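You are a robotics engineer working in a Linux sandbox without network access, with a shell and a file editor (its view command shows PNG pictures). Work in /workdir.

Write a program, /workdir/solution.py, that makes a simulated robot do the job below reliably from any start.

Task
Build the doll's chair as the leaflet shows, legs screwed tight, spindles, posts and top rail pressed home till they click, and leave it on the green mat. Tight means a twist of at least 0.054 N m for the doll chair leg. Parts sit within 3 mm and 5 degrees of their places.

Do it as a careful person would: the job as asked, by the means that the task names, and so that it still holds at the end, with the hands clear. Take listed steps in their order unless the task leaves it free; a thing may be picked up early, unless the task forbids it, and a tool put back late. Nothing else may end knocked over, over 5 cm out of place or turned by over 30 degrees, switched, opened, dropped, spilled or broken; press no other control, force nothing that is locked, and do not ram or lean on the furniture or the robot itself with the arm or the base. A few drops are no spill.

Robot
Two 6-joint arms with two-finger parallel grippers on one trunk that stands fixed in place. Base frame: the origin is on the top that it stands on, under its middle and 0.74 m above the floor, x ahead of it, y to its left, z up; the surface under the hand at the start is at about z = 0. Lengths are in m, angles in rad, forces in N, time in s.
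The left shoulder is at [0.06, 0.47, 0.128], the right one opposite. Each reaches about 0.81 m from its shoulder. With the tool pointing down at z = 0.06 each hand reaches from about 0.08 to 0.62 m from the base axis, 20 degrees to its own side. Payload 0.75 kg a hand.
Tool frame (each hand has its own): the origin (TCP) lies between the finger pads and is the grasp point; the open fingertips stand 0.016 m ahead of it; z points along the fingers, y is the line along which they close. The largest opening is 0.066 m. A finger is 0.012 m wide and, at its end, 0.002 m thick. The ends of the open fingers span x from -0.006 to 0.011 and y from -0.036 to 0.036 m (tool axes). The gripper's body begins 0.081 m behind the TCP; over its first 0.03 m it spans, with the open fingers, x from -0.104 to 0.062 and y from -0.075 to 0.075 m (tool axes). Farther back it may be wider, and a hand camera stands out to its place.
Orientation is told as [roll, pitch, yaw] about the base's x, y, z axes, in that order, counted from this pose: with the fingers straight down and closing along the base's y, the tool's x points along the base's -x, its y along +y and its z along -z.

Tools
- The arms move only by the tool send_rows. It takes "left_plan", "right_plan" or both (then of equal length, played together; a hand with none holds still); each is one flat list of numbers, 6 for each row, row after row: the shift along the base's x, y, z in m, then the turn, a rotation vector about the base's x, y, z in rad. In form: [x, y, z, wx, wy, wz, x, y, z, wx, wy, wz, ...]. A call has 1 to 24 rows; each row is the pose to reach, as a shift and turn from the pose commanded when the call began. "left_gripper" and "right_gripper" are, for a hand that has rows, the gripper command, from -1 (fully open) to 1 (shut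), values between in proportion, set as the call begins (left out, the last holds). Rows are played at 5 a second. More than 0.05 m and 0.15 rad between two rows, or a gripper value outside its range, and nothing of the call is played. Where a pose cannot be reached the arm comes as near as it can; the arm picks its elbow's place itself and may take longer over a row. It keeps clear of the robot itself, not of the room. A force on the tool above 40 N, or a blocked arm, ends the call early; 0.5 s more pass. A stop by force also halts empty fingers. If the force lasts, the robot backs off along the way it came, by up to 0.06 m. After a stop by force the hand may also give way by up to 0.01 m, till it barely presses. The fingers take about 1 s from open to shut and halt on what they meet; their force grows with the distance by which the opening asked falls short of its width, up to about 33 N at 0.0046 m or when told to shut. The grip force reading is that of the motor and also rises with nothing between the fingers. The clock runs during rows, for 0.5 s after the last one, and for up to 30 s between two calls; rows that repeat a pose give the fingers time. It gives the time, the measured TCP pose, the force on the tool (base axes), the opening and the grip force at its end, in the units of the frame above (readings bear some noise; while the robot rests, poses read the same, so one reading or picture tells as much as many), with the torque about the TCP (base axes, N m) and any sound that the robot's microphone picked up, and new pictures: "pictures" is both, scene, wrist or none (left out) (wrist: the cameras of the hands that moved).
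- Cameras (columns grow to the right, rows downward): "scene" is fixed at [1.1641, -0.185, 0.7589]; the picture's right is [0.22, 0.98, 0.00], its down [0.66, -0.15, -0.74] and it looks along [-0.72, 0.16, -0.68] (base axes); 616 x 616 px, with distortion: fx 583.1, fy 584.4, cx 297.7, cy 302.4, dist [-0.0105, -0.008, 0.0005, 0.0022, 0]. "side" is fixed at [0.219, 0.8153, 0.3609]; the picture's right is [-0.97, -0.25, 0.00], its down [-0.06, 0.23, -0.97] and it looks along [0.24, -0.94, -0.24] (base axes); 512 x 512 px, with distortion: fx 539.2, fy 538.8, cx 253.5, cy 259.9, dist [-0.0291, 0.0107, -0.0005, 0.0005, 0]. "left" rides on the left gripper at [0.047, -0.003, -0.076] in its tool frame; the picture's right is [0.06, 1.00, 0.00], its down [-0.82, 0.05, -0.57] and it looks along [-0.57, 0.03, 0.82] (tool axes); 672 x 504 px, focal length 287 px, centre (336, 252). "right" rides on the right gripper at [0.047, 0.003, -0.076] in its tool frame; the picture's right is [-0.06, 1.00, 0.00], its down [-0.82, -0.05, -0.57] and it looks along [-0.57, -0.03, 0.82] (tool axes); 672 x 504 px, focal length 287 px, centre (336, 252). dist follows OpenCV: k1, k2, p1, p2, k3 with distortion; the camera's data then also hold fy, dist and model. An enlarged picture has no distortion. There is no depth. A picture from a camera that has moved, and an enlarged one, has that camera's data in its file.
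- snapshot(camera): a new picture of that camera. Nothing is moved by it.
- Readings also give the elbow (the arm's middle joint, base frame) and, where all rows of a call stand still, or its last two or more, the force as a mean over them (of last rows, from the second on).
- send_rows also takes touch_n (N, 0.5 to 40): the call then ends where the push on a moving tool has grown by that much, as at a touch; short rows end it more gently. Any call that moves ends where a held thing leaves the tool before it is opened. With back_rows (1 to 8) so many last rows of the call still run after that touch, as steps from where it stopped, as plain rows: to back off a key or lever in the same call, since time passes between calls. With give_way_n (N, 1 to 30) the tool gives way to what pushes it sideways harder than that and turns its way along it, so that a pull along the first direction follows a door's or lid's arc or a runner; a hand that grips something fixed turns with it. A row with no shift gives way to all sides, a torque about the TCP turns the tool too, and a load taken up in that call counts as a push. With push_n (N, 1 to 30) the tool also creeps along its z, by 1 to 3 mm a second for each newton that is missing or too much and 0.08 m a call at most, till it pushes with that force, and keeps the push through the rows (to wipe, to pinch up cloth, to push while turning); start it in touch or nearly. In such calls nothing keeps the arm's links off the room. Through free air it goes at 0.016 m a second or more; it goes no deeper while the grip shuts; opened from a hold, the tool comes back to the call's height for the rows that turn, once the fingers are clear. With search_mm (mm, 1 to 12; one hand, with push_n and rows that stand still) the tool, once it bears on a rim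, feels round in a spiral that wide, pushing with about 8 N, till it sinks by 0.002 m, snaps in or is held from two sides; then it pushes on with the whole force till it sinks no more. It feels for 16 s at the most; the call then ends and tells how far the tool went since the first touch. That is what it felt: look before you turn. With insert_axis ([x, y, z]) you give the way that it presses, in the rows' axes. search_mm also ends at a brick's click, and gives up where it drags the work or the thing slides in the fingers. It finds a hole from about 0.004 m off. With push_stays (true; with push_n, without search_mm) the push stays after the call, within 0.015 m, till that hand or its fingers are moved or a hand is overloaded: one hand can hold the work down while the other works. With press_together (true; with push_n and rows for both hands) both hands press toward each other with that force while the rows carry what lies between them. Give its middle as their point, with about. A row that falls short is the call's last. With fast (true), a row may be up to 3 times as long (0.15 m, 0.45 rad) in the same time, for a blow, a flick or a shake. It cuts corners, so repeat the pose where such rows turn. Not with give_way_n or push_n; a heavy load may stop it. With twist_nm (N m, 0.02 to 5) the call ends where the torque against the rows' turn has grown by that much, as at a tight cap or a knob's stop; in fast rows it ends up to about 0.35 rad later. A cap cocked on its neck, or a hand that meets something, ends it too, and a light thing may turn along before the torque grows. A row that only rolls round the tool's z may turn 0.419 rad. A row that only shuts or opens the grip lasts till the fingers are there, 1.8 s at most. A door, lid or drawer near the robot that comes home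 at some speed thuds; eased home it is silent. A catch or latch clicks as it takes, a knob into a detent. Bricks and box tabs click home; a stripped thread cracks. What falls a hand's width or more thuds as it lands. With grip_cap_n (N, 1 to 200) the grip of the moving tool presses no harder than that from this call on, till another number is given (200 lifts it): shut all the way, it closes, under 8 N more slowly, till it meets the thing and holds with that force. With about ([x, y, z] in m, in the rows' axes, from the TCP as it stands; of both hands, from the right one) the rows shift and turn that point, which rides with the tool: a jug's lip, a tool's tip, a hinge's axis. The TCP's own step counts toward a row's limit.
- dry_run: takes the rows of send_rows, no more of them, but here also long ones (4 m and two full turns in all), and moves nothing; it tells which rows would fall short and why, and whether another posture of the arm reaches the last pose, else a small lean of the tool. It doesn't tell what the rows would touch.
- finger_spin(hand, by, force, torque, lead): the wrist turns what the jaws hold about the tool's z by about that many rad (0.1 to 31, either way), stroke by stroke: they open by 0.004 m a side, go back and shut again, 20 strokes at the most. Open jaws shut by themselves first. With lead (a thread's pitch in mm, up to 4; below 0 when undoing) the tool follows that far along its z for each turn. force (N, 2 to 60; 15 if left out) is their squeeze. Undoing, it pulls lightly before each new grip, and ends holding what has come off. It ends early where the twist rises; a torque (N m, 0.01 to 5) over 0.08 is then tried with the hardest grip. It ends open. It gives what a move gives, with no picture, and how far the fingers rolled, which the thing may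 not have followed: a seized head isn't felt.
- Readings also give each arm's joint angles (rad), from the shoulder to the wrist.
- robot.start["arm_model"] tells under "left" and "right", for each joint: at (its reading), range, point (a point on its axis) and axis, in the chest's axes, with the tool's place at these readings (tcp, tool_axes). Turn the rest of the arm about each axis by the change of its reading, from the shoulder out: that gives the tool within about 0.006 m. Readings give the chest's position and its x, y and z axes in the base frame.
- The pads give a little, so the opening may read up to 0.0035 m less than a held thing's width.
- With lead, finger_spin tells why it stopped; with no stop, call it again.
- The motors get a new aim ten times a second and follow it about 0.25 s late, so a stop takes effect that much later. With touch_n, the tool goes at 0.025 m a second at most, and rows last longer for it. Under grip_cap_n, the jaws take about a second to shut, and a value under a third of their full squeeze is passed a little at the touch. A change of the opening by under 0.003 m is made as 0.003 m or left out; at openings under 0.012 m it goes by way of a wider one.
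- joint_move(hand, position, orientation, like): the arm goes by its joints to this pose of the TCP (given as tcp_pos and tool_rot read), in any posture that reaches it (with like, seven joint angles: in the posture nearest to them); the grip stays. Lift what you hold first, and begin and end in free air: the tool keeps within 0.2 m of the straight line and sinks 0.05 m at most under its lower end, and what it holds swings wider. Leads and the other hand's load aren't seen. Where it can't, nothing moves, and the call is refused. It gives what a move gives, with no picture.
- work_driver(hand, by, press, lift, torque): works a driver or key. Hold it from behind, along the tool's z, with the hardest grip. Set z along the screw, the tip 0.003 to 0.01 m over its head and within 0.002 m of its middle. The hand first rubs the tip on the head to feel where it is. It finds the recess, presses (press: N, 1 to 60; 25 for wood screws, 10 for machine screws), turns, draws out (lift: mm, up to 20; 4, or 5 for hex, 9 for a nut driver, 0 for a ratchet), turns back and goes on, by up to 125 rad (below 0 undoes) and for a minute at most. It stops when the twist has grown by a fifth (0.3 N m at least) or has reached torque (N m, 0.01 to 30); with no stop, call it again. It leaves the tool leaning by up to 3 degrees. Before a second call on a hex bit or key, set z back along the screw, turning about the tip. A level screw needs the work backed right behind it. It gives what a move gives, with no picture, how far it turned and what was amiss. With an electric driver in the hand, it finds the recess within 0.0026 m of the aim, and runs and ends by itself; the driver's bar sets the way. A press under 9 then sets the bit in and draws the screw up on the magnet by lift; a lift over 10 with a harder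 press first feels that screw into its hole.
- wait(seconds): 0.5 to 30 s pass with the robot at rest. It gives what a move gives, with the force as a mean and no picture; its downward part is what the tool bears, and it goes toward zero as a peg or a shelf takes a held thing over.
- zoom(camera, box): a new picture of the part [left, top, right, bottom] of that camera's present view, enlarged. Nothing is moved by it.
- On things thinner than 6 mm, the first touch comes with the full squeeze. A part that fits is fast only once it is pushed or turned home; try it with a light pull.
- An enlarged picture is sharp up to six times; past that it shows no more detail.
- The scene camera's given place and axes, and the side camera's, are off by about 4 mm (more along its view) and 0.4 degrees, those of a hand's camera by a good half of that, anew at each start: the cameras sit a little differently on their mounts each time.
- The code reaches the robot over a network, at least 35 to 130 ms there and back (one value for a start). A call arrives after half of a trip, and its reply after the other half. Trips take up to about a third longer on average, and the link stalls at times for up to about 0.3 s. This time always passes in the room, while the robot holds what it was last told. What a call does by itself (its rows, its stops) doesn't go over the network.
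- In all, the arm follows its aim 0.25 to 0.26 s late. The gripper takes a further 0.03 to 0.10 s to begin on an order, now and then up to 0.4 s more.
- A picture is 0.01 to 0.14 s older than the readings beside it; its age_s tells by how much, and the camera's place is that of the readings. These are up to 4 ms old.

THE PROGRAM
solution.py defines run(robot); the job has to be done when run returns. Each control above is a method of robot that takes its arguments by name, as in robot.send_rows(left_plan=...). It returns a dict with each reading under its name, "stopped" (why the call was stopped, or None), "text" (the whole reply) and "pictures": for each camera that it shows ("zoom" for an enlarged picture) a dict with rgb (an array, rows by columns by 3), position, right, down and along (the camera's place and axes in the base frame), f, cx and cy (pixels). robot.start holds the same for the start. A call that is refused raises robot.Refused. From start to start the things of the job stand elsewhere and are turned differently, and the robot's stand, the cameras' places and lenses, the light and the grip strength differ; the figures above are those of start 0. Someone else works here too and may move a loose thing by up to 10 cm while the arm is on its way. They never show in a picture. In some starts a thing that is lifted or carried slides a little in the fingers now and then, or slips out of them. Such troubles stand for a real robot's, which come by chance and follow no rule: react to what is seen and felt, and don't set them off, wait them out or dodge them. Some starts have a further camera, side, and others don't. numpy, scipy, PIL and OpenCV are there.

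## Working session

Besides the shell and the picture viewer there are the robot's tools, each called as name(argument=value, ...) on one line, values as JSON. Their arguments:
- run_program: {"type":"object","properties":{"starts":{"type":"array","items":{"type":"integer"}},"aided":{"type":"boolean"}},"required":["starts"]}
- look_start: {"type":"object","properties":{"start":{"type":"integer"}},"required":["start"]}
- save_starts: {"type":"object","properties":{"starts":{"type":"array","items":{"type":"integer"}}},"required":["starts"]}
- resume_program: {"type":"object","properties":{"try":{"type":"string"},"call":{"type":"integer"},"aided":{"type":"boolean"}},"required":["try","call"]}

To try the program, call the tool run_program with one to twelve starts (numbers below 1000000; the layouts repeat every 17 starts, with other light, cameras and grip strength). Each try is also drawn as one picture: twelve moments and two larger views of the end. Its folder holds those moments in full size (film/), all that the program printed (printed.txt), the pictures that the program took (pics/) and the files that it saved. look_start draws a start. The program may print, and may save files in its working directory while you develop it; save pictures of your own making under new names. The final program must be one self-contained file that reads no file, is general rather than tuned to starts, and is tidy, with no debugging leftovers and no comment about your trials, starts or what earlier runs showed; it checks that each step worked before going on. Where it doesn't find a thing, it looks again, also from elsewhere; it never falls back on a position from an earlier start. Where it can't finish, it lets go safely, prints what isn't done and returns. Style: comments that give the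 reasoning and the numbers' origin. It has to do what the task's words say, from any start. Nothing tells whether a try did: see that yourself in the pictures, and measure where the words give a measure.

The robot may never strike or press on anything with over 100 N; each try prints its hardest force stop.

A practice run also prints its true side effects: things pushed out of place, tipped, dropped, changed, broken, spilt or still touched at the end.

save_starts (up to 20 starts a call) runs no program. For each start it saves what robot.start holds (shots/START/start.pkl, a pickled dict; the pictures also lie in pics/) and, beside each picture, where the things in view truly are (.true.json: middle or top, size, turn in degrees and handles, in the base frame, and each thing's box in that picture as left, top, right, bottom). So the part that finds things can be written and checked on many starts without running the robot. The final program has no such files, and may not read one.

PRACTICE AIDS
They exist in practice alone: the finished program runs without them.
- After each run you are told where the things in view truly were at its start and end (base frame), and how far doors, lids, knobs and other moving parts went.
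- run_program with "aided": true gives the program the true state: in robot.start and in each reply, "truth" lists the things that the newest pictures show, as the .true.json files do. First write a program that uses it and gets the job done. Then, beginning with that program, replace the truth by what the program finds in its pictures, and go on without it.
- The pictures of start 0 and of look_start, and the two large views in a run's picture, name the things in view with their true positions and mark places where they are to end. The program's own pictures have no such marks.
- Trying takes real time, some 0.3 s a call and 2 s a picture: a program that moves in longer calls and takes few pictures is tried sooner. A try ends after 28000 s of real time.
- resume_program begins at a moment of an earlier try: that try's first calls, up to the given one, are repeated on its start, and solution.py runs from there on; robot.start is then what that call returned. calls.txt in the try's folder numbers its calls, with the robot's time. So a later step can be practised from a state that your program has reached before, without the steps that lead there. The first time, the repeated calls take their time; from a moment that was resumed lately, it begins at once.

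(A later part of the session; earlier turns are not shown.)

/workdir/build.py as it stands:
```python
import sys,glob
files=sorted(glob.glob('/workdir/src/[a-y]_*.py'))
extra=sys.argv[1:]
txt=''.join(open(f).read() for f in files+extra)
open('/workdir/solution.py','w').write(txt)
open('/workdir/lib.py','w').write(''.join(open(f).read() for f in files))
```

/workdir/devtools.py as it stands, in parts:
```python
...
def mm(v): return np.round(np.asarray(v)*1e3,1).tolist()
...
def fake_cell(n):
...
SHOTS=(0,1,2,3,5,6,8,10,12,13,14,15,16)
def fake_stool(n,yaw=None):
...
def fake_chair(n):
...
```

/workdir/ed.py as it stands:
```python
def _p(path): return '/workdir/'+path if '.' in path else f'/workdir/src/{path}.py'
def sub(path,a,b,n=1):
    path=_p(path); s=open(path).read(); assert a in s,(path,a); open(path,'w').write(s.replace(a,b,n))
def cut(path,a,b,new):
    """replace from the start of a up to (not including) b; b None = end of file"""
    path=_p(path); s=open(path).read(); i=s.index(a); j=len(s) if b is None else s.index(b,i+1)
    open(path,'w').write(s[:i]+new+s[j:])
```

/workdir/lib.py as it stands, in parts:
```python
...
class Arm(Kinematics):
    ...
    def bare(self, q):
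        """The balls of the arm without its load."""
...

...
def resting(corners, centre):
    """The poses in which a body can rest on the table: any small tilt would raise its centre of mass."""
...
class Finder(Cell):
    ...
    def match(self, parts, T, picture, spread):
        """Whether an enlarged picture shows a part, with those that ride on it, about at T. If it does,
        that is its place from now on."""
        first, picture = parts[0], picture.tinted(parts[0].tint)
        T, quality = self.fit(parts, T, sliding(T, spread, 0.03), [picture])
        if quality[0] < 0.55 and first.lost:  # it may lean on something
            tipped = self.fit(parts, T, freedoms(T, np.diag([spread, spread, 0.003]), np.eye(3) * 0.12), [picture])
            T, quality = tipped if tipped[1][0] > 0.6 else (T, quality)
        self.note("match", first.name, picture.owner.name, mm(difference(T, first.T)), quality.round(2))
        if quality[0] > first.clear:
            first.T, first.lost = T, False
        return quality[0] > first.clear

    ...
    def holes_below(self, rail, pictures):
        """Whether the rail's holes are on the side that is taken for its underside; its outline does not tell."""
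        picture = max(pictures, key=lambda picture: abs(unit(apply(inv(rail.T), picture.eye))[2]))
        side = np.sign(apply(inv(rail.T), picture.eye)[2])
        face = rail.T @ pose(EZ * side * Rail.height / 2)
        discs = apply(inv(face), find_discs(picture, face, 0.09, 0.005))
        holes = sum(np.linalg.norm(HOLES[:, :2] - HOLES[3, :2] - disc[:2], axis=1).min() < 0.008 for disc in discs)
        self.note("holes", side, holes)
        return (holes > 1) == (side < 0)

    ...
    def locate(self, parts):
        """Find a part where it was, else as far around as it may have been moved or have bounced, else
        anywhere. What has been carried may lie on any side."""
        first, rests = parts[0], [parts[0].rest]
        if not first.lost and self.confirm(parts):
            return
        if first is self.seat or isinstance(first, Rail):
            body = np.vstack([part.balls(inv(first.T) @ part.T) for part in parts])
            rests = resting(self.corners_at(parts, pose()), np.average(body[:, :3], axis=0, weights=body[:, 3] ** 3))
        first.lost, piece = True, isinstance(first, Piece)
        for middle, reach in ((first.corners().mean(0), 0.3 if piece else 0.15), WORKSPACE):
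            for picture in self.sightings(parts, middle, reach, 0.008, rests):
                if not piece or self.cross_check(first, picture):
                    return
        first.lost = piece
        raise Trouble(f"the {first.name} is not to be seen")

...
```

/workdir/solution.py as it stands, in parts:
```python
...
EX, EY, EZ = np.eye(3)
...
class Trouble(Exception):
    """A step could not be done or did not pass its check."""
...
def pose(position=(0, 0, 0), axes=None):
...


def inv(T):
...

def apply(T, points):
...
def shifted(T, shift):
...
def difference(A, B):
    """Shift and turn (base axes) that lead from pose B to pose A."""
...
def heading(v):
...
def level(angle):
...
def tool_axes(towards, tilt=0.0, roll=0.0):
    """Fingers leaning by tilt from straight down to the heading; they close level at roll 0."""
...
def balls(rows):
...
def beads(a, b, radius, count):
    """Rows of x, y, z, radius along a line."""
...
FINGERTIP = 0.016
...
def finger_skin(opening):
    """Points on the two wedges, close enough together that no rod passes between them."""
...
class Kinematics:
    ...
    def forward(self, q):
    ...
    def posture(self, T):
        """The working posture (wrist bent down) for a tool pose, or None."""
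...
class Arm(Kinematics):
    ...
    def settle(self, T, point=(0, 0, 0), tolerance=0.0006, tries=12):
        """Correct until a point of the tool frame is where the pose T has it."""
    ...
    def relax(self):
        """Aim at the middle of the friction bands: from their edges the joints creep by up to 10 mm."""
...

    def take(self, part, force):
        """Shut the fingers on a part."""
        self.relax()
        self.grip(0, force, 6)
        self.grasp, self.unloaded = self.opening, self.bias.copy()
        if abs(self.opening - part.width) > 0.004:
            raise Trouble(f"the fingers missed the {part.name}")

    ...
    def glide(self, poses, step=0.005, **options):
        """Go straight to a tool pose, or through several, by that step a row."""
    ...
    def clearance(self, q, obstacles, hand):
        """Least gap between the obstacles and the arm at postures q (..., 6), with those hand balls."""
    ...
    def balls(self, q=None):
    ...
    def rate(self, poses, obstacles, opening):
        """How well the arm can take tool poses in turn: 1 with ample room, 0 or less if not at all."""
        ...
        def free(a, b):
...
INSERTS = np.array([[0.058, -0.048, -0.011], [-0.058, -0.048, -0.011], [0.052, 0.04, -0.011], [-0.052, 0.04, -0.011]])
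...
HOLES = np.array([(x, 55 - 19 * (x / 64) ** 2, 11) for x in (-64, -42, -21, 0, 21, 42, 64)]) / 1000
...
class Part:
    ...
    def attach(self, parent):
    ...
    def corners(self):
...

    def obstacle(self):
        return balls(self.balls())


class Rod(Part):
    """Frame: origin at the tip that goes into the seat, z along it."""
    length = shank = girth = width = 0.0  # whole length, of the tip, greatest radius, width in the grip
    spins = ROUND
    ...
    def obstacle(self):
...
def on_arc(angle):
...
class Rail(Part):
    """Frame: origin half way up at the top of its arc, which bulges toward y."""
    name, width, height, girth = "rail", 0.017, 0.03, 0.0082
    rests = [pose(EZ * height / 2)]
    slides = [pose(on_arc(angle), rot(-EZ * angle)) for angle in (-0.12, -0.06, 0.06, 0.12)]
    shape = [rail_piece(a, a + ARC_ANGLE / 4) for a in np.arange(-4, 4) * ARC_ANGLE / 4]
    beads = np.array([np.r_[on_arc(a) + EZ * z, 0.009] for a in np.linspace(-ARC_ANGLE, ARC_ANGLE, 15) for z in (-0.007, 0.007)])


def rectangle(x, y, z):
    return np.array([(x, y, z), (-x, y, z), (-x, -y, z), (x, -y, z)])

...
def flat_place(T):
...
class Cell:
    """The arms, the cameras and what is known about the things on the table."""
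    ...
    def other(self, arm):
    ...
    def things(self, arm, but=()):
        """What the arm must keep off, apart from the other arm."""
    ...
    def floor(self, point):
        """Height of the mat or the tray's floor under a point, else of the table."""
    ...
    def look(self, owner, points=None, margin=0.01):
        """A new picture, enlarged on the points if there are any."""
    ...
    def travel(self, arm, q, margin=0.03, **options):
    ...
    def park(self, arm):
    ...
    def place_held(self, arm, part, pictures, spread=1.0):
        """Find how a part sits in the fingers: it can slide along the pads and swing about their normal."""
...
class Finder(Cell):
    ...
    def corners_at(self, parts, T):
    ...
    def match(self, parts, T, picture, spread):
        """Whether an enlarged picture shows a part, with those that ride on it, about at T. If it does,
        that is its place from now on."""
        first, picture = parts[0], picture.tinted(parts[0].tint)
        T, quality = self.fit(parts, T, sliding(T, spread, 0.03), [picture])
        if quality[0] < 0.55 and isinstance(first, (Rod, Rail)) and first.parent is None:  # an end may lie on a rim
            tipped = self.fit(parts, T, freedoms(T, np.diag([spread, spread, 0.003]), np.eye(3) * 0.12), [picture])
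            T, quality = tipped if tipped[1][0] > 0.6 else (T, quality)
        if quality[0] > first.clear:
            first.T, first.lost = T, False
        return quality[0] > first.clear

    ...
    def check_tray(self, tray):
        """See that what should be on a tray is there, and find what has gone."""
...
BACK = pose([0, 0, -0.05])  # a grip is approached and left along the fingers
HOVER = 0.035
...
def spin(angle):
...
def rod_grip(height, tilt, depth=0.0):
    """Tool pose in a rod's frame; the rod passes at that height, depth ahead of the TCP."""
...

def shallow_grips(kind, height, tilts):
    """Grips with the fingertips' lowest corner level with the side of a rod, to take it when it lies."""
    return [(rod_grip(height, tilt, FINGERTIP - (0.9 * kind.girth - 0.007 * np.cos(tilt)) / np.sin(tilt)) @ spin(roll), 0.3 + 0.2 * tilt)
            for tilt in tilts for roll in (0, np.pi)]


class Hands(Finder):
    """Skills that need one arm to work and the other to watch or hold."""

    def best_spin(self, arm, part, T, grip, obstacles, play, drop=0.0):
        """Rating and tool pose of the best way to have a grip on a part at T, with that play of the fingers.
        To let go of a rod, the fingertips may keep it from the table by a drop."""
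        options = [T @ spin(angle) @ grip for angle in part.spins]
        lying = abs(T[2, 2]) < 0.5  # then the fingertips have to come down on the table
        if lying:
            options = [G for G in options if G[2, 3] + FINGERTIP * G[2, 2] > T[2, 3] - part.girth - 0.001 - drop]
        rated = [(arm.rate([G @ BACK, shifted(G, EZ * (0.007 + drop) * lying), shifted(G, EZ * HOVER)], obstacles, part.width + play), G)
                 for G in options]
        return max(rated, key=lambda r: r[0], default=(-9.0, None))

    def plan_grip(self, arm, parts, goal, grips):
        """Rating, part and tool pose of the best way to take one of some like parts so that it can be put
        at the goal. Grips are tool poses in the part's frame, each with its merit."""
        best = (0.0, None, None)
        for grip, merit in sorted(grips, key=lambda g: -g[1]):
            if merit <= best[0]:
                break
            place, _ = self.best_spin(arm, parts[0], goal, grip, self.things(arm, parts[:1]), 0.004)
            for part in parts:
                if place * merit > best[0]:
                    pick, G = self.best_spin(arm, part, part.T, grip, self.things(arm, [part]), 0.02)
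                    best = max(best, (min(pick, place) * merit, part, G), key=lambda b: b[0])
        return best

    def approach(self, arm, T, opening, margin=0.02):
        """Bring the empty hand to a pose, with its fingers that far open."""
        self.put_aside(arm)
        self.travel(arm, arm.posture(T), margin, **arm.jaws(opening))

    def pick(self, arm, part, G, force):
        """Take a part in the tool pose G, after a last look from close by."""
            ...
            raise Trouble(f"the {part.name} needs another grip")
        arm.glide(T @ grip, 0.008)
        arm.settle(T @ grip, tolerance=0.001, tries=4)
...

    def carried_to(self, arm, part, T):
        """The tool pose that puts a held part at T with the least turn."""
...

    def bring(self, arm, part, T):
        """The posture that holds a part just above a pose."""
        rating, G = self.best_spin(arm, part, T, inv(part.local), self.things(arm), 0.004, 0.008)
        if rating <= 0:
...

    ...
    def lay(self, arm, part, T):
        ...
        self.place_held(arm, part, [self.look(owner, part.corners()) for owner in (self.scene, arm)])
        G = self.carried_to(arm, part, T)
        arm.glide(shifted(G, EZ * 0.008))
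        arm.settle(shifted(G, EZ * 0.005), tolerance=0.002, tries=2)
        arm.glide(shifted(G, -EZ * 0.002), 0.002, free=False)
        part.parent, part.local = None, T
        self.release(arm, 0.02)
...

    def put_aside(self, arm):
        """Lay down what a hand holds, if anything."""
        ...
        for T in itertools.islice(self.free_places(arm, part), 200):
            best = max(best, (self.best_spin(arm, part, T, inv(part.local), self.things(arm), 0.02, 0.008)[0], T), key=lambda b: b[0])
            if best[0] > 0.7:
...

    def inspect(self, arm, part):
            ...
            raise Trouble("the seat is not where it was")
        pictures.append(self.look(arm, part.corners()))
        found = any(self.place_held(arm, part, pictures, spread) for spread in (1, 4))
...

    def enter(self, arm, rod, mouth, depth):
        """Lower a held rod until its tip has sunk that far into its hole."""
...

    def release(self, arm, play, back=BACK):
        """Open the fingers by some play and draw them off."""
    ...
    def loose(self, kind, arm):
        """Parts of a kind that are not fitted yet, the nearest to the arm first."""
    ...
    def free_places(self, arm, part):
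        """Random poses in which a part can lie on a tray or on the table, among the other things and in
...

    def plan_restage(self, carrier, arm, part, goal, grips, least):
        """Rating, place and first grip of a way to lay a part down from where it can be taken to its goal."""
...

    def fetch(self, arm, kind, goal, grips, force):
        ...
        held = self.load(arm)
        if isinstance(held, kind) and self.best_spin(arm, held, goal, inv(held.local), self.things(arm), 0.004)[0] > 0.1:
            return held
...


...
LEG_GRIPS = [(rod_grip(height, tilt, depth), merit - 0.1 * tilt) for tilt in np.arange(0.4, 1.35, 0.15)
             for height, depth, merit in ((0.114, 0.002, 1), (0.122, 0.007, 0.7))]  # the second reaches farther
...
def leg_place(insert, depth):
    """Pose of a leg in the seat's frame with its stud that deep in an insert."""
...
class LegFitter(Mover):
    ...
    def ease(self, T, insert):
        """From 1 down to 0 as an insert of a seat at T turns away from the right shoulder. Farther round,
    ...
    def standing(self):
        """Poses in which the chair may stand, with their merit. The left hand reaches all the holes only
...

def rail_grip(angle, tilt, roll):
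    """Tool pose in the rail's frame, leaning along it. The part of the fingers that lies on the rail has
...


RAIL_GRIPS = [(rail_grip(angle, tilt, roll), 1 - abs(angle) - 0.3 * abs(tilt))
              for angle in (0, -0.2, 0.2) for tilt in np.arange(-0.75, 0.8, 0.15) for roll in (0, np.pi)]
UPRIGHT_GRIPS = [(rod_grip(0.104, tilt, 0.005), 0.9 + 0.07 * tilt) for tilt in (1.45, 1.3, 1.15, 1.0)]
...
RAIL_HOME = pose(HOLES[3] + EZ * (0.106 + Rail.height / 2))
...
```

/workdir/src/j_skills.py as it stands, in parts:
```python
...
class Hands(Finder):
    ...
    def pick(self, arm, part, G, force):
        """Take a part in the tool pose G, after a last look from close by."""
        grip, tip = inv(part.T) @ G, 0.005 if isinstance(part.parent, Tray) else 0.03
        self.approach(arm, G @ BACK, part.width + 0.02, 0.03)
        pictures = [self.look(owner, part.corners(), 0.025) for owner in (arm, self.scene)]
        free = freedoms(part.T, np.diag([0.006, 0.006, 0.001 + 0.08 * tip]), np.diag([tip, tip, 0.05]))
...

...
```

```bash
cd /workdir; cat > /tmp/p5.py <<'E'
import sys; sys.path.insert(0,'/workdir')
from ed import *
sub('i_find','return (holes > 1) == (side < 0)','return (holes > 2) == (side < 0)')
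sub('i_find','''        first.lost, piece = True, isinstance(first, Piece)
''','''        piece = first.lost = isinstance(first, Piece)
''')
sub('i_find','''        first.lost = piece
''','')
sub('i_find','first.lost:  # it may lean on something','isinstance(first, Piece) and first.parent is None:  # an end may lie on a rim')
sub('i_find','if tipped[1][0] > 0.6 else','if tipped[1][0] > max(quality[0] + 0.1, 0.5) else')
sub('f_parts','''    def obstacle(self):
        return balls(self.balls())
''','''    def obstacle(self):
        return balls(self.balls())

    def across(self, grip):
        """Its width in a grip (a tool pose in its frame)."""
        return self.width
''')
sub('f_parts','''for z in (-0.007, 0.007)])
''','''for z in (-0.007, 0.007)])

    def across(self, grip):
        return self.height if abs(grip[2, 1]) > 0.7 else self.width
''')
sub('c_move','''    def take(self, part, force):
        """Shut the fingers on a part."""
        self.relax()
''','''    def take(self, part, force, pressing=False):
        """Shut the fingers on a part. If they are pressing on the table, they slide along it under the part."""
        if not pressing:
            self.relax()
''')
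sub('c_move','abs(self.opening - part.width) > 0.004','abs(self.opening - part.across(inv(part.T) @ self.T)) > 0.005')
cut('j_skills','def shallow_grips(','    def plan_grip(','''def shallow_grips(kind, height, tilts):
    """Grips with the fingertips' lowest corner level with the side of a rod, to take it when it lies."""
    return [(rod_grip(height, tilt, FINGERTIP - (0.9 * kind.girth - 0.007 * abs(np.cos(tilt))) / np.sin(tilt)) @ spin(roll),
             0.62 - 0.2 * abs(tilt - 1.6)) for tilt in tilts for roll in (0, np.pi)]


def rail_grip(angle, tilt, roll):
    """Tool pose in the rail's frame, leaning along it. The part of the fingers that lies on the rail has
    its middle at that angle of the arc."""
    return pose(on_arc(angle) + level(-angle) * 0.012 * tilt ** 3 + EZ * 0.013, tool_axes(-angle, tilt, roll))


def any_grips(part):
    """Grips, each with its merit, that only have to hold a piece for the other hand. The best leave a rod's
    top or the rail's middle free."""
    if isinstance(part, Rod):
        return [(grip, merit * (1 - 3 * height)) for height in (0.03, 0.062, 0.098)
                for grip, merit in shallow_grips(part, height, (0.8, 1.2, 1.57, 1.95, 2.35))]
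    grips = []
    for angle, tilt, roll in itertools.product((-0.4, -0.2, 0, 0.2, 0.4), (-0.7, -0.35, 0, 0.35, 0.7), (0, np.pi)):
        top = rail_grip(angle, tilt, roll)
        sides = [pose(on_arc(angle) - 0.009 * way, np.c_[np.cross(EZ, way), EZ, way]) @ spin(roll)
                 for way in (level(tilt - angle + np.pi / 2), level(tilt - angle - np.pi / 2))]
        grips += [(grip, 0.5 + 0.3 * abs(angle) - 0.2 * abs(tilt)) for grip in [top, part.reversal @ top] + sides]
    return grips


def rise(part, T, G, opening):
    """How far the table, under a part at T, keeps the hand above the tool pose G (below 0: the room left)."""
    body = part.balls(T)
    return np.min(body[:, 2] - body[:, 3]) - apply(G, finger_skin(opening))[:, 2].min()


class Hands(Finder):
    """Skills that need one arm to work and the other to watch or hold."""

    def best_spin(self, arm, part, T, grip, obstacles, play):
        """Rating and tool pose of the best way to have a grip on a part at T, with that play of the fingers."""
        best, opening = (-9.0, None), part.across(grip) + play
        for angle in part.spins:
            G = T @ spin(angle) @ grip
            lift = max(rise(part, T, G, opening) + 0.006, 0)
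            if lift < 0.024:
                rating = arm.rate([G @ BACK, shifted(G, EZ * lift), shifted(G, EZ * HOVER)], obstacles, opening)
                best = max(best, (rating * (1 - lift / 0.03), G), key=lambda b: b[0])
        return best

''')
cut('k_job','def rail_grip(','RAIL_GRIPS =','')
sub('j_skills','''        grip, tip = inv(part.T) @ G, 0.005 if isinstance(part.parent, Tray) else 0.03
        self.approach(arm, G @ BACK, part.width + 0.02, 0.03)
''','''        grip, tip = inv(part.T) @ G, 0.005 if isinstance(part.parent, Tray) else 0.03
        self.approach(arm, G @ BACK, part.across(grip) + 0.02, 0.03)
''')
cut('j_skills','        arm.glide(T @ grip, 0.008)','    def carried_to(','''        self.seize(arm, part, T @ grip, force)
        arm.glide(shifted(arm.T, EZ * HOVER), 0.006)

    def seize(self, arm, part, G, force):
        lift = max(rise(part, part.T, G, arm.opening) + 0.004, 0) * (part.parent not in self.arms)
        arm.glide(shifted(G, EZ * lift), 0.008)
        arm.settle(shifted(G, EZ * lift), tolerance=0.001, tries=4)
        if lift > 0:
            arm.glide(shifted(G, -EZ * 0.001), 0.002, free=False)
        self.note("seize", mm(lift), mm(difference(arm.T, G)), arm.force)
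        arm.take(part, force, lift > 0)
        self.note("seized", mm(difference(arm.T, G)), arm.opening)
        part.attach(arm)

    def plan_meeting(self, part, grips):
        """The posture in which a hand best holds a part out to the other, and that one's grip, out of some
        with their merit."""
        giver, taker, best = part.parent, self.other(part.parent), (0.0, None, None)
        for _ in range(6000):
            grip, merit = grips[self.draw.integers(len(grips))]
            grip, place = spin(self.draw.choice(part.spins)) @ grip, self.draw.uniform((0.25, -0.2, 0.18), (0.5, 0.2, 0.36))
            G = pose(place, tool_axes(heading(place - taker.shoulder) + self.draw.uniform(-1, 1),
                                      self.draw.uniform(0, 1.8), self.draw.uniform(-3, 3)))
            held = G @ inv(grip) @ inv(part.local)
            q = giver.posture(held) if merit > best[0] else None
            if q is not None and giver.clearance(q, self.things(giver), giver.hand_balls) > 0.02:
                around = self.things(taker, [part]) + [balls(giver.bare(q))]
                rating = min(taker.rate([G @ BACK, G], around, part.across(grip) + 0.02),
                             giver.rate([held, held @ BACK], self.things(giver), giver.opening))
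                best = max(best, (merit * rating, q, grip), key=lambda b: b[0])
        self.note("meeting", giver.name, round(best[0], 2), best[2] is not None and mm(best[2][:3, 3]))
        if best[1] is None:
            raise Trouble(f"no way to pass the {part.name} to the other hand")
        return best[1:]

    def hand_over(self, part, grips, force):
        giver, taker = part.parent, self.other(part.parent)
        self.put_aside(taker)
        self.park(taker)
        q, grip = self.plan_meeting(part, grips)
        self.travel(giver, q)
        giver.settle(giver.forward(q), tolerance=0.002, tries=2)
        giver.relax()
        self.approach(taker, part.T @ grip @ BACK, part.across(grip) + 0.02)
        self.check_held(giver, part, [self.look(owner, part.corners(), 0.02) for owner in (self.scene, *self.arms)])
        taker.glide(part.T @ grip @ BACK)
        self.seize(taker, part, part.T @ grip, force)
        giver.relax()
        self.release(giver, 0.02)
        self.park(giver)

''')
sub('j_skills','self.things(arm), 0.004, 0.008)','self.things(arm), 0.004)')
sub('j_skills','self.things(arm), 0.02, 0.008)[0]','self.things(arm), 0.02)[0]')
sub('j_skills','''        G = self.carried_to(arm, part, T)
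        arm.glide(shifted(G, EZ * 0.008))
        arm.settle(shifted(G, EZ * 0.005), tolerance=0.002, tries=2)
''','''        G = self.carried_to(arm, part, T)
        G = shifted(G, EZ * max(rise(part, T, G, arm.opening), 0))
        arm.glide(shifted(G, EZ * 0.008))
        arm.settle(shifted(G, EZ * 0.005), tolerance=0.002, tries=2)
''')
cut('j_skills','        pictures.append(self.look(arm, part.corners()))','    def enter(','''        self.check_held(arm, part, pictures + [self.look(arm, part.corners())])

    def check_held(self, arm, part, pictures):
        found = any(self.place_held(arm, part, pictures, spread) for spread in (1, 4))
        self.keep("inspect", pictures, [part] + self.work)
        if not found:
            raise Trouble(f"the {part.name} is not in the fingers")

''')
cut('j_skills','    def plan_restage(',None,'''    def usable(self, arm, part, goal, grips):
        """Those of some grips with which the arm can put a part at the goal."""
        return [grip for grip in grips if self.best_spin(arm, part, goal, grip[0], self.things(arm, [part]), 0.004)[0] > 0.1]

    def restage(self, arm, part, goal, grips, force):
        """Lay a part down anew, so that it can be taken in a grip that suits its goal. Tells whether it did."""
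        now, best, ahead = part.T, (0.2, None, None), self.usable(arm, part, goal, grips)
        for count, T in enumerate(itertools.islice(self.free_places(arm, part), 300)):
            part.T = T
            second = self.plan_grip(arm, [part], goal, ahead)[0]
            part.T = now
            if second > best[0]:
                first, _, G = self.plan_grip(arm, [part], T, grips)
                best = max(best, (min(first, second), T, G), key=lambda b: b[0])
            if best[0] > 0.7 - count / 400:
                break
        self.note("restage", round(best[0], 2), best[1] is not None and mm(flat_place(best[1])))
        if best[1] is not None:
            self.pick(arm, part, best[2], force)
            self.lay(arm, part, best[1])
        return best[1] is not None

    def take_up(self, arm, kind, goal, grips, force):
        """Pick up a part of a kind: in a grip that suits its goal if there is one, else with either hand in any."""
        for tray in {part.parent for part in self.loose(kind, arm)} - {None}:
            self.check_tray(tray)
        parts = self.loose(kind, arm)
        rating, part, G = self.plan_grip(arm, parts, goal, grips)
        if rating < 0.15 and kind is Rail and parts[0].T[2, 2] > 0.9 and self.restage(arm, parts[0], goal, grips, force):
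            rating, part, G = self.plan_grip(arm, parts, goal, grips)
        best = (rating, arm, part, G)
        for hand, part in itertools.product(self.arms, parts if rating < 0.1 else ()):
            for grip, merit in any_grips(part):
                rating, G = self.best_spin(hand, part, part.T, grip, self.things(hand, [part]), 0.02)
                best = max(best, (rating * merit, hand, part, G), key=lambda b: b[0])
        rating, hand, part, G = best
        self.note("fetch", kind.name, hand.name, round(rating, 2))
        if rating <= 0:
            raise Trouble(f"no grip on the {kind.name}")
        if hand is not arm:
            self.park(arm)
        self.pick(hand, part, G, force)
        return part

    def fetch(self, arm, kind, goal, grips, force):
        """Get a part of a kind into the arm's fingers, in a grip with which it can be put at the goal."""
        held = [part for part in self.loose(kind, arm) if part.parent in self.arms]
        part = held[0] if held else self.take_up(arm, kind, goal, grips, force)
        for _ in range(5):
            if part.parent is arm and self.suits(arm, part, goal, grips):
                return part
            others = [(grip, 0.4 * merit) for grip, merit in any_grips(part)]
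            self.hand_over(part, others if part.parent is arm else others + 5 * self.usable(arm, part, goal, grips), force)
        raise Trouble(f"no good grip on the {kind.name}")

    def suits(self, arm, part, goal, grips):
        """Whether a part is held much as in one of some grips, and so that it can be put at the goal."""
        grip = inv(part.local)
        alike = any(abs(grip[2, 3] - good[2, 3]) < 0.018 and abs(grip[2, 2] - good[2, 2]) < 0.3 for good, _ in grips)
        return alike and self.best_spin(arm, part, goal, grip, self.things(arm), 0.004)[0] > 0
''')
E
python3 /tmp/p5.py; python3 build.py; cp old/solution_041.py solution.py; cat > t31.py <<'E'
"""offline: which strays can be lifted, and how many passes they need"""
from devtools import *
import sys
Cell.note=lambda s,*a: None
rng=np.random.default_rng(int(sys.argv[1]))
for trial in range(int(sys.argv[2])):
    n=SHOTS[rng.integers(len(SHOTS))]; K=(Leg,Spindle,Post,Rail)[trial%4]
    c=fake_cell(n) if K is Leg else fake_chair(n) if K is Rail else fake_stool(n)
    if K is not Leg: c.seat.T=c.standing()[0][0]
    arm=c.right if K in(Leg,Rail) else c.left; grips={Leg:LEG_GRIPS,Rail:RAIL_GRIPS}.get(K,UPRIGHT_GRIPS)
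    goal=c.seat.T@(leg_place(max(INSERTS,key=lambda i:c.ease(c.seat.T,i)),0) if K is Leg else RAIL_HOME if K is Rail else pose(HOLES[3]))
    part=c.loose(K,arm)[0]; home=part.T[:3,3]; part.attach(None)
    rests=resting(c.corners_at([part],pose()),part.beads[:,:3].mean(0)) if K is Rail else [part.rest]
    while True:
        at=(home+(goal[:3,3]-home)*rng.uniform()+rng.normal(size=3)*.06)*[1,1,0]; k=rng.integers(len(rests))
        T=shifted(pose(at)@spin(rng.uniform(0,7))@rests[k],EZ*c.floor(at)); B=part.balls(T)
        if min((d(B[:,:3]+EZ*.003)-B[:,3]).min() for d in c.things(arm,[part]))>0: break
    part.T=T; log=[]; t0=time.time()
    c.loose=lambda kind,a:[part]; c.park=c.put_aside=lambda a:None
    def pick(h,p,G,f): p.parent,p.local=h,inv(G)@p.T; h.opening=p.across(inv(p.local)); log.append(h.name[0]+'pick%.0f'%(1e3*rise(p,T,G,h.opening+.02)))
    def lay(h,p,T): p.parent,p.local=None,T; log.append('lay')
    def ho(p,g,f):
        q,grip=c.plan_meeting(p,g); p.parent=c.other(p.parent); p.local=inv(grip); p.parent.opening=p.across(grip); log.append(p.parent.name[0]+str(np.round(grip[[0,2],3]*1e3)))
    c.pick,c.lay,c.hand_over=pick,lay,ho; c.note=lambda *a: log.append(a[-1] if a[0]=='fetch' else a[2]) if a[0] in('fetch','meeting') else None
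    try: c.fetch(arm,K,goal,grips,20); r='ok'
    except Trouble as e: r=str(e)
    print(K.name,k,at[:2].round(2),*log,r,round(time.time()-t0))
E
python3 t31.py 0 20 > /tmp/o1 & python3 t31.py 1 20 > /tmp/o2; wait; cat /tmp/o1 /tmp/o2 | sort
```

```text
leg 0 [ 0.3  -0.11] 0.44 rpick5 ok 2
leg 0 [ 0.42 -0.22] 0.31 rpick2 ok 2
leg 0 [ 0.46 -0.16] 0.25 rpick8 0.21 l[ 5. 30.] 0.96 r[ -1. 116.] ok 6
leg 0 [ 0.54 -0.22] 0.24 rpick8 ok 2
leg 0 [ 0.58 -0.21] 0.23 rpick8 0.18 l[ 7. 62.] 0.96 r[  0. 116.] ok 7
leg 0 [ 0.65 -0.25] 0.28 rpick5 0.2 l[ 1. 62.] 0.96 r[ -1. 116.] ok 6
leg 0 [ 0.65 -0.27] 0.33 rpick2 0.2 l[ 2. 62.] 0.96 r[  1. 116.] ok 6
leg 0 [ 0.66 -0.37] 0.43 rpick5 ok 2
leg 0 [ 0.69 -0.2 ] 0.08 rpick9 0.2 l[-2. 62.] 0.96 r[  1. 116.] ok 6
leg 0 [ 0.7  -0.29] 0.19 rpick7 0.2 l[ 1. 62.] 0.96 r[ -1. 116.] ok 6
post 0 [ 0.39 -0.01] 0.05 lpick14 ok 1
post 0 [0.17 0.06] 0.49 lpick4 ok 1
post 0 [0.18 0.03] 0.23 lpick13 ok 1
post 0 [0.22 0.09] 0.4 lpick12 ok 1
post 0 [0.24 0.04] 0.26 lpick3 ok 1
post 0 [0.24 0.18] 0.24 lpick10 ok 1
post 0 [0.28 0.1 ] 0.0 no grip on the post 1
post 0 [0.29 0.08] 0.05 lpick2 0.22 r[ 9. 30.] 1.0 l[ -2. 105.] ok 3
post 0 [0.32 0.18] 0.14 lpick10 ok 1
post 0 [0.42 0.05] 0.19 lpick14 ok 1
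rail 0 [ 0.43 -0.24] 0.49 rpick-16 0.22 l[-24. -13.] 0.82 r[ 3. 13.] ok 2
rail 0 [ 0.44 -0.08] 0.0 no grip on the rail 0
rail 0 [ 0.47 -0.16] 0.4 rpick-14 0.25 l[-46.  13.] 0.25 r[50.  0.] 0.25 l[-46. -13.] 0.82 r[ 3. 13.] ok 6
rail 1 [ 0.32 -0.09] 0.0 no grip on the rail 0
rail 1 [ 0.43 -0.02] 0.0 no grip on the rail 0
rail 1 [ 0.48 -0.2 ] 0.11 rpick-6 0.22 l[ 24. -13.] 0.66 r[-22.  13.] ok 3
rail 1 [ 0.49 -0.24] 0.29 rpick-6 0.21 l[47.  0.] 0.86 r[ 1. 13.] ok 4
rail 2 [ 0.3  -0.07] 0.17 lpick-13 0.22 r[47.  0.] 0.25 l[-46.  13.] 0.22 r[ 46. -13.] 0.25 l[-50.   0.] 0.25 r[46. 13.] no good grip on the rail 12
rail 2 [ 0.41 -0.14] 0.1 rpick-13 0.25 l[50.  0.] 0.86 r[ 1. 13.] ok 11
rail 3 [ 0.45 -0.08] 0.1 rpick-13 0.25 l[50.  0.] 0.82 r[ 3. 13.] ok 2
spindle 0 [ 0.39 -0.02] 0.2 lpick10 ok 1
spindle 0 [ 0.39 -0.04] 0.0 no grip on the spindle 1
spindle 0 [ 0.45 -0.04] 0.0 no grip on the spindle 1
spindle 0 [0.22 0.14] 0.0 lpick10 0.2 r[10. 62.] 0.99 l[ -4. 105.] ok 4
spindle 0 [0.25 0.13] 0.0 no grip on the spindle 1
spindle 0 [0.25 0.18] 0.25 lpick13 ok 1
spindle 0 [0.26 0.07] 0.21 lpick2 0.2 r[ 4. 62.] 0.99 l[ -3. 105.] ok 4
spindle 0 [0.29 0.12] 0.14 lpick2 ok 1
spindle 0 [0.31 0.09] 0.03 lpick5 0.2 r[10. 62.] 1.0 l[ -4. 105.] ok 4
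spindle 0 [0.42 0.05] 0.41 lpick7 ok 1
```

```bash
cd /workdir; ls; wc -l src/*
```

```text
__pycache__
build.py
cam.py
devtools.py
e1.py
e2.py
e3.py
e4.py
ed.py
final.py
kin.py
lib.py
mont.py
old
pics
plot.py
rails.pkl
runs
shots
solution.py
src
start0
strays.pkl
t1.py
t10.py
t11.py
t12.py
t13.py
t14.py
t15.py
t16.py
t17.py
t18.py
t19.py
t2.py
t20.py
t21.py
t22.py
t23.py
t24.py
t25.py
t26.py
t27.py
t28.py
t29.py
t3.py
t30.py
t31.py
t4.py
t5.py
t6.py
t7.py
t8.py
t9.py
topview.py
view
    13 src/_head.txt
   140 src/a_geom.py
   115 src/b_arm.py
   266 src/c_move.py
   146 src/d_view.py
   160 src/e_fit.py
   227 src/f_parts.py
    70 src/g_survey.py
   207 src/i_cell.py
   222 src/i_find.py
   395 src/j_skills.py
   128 src/j_work.py
   490 src/k_job.py
  2579 total
```

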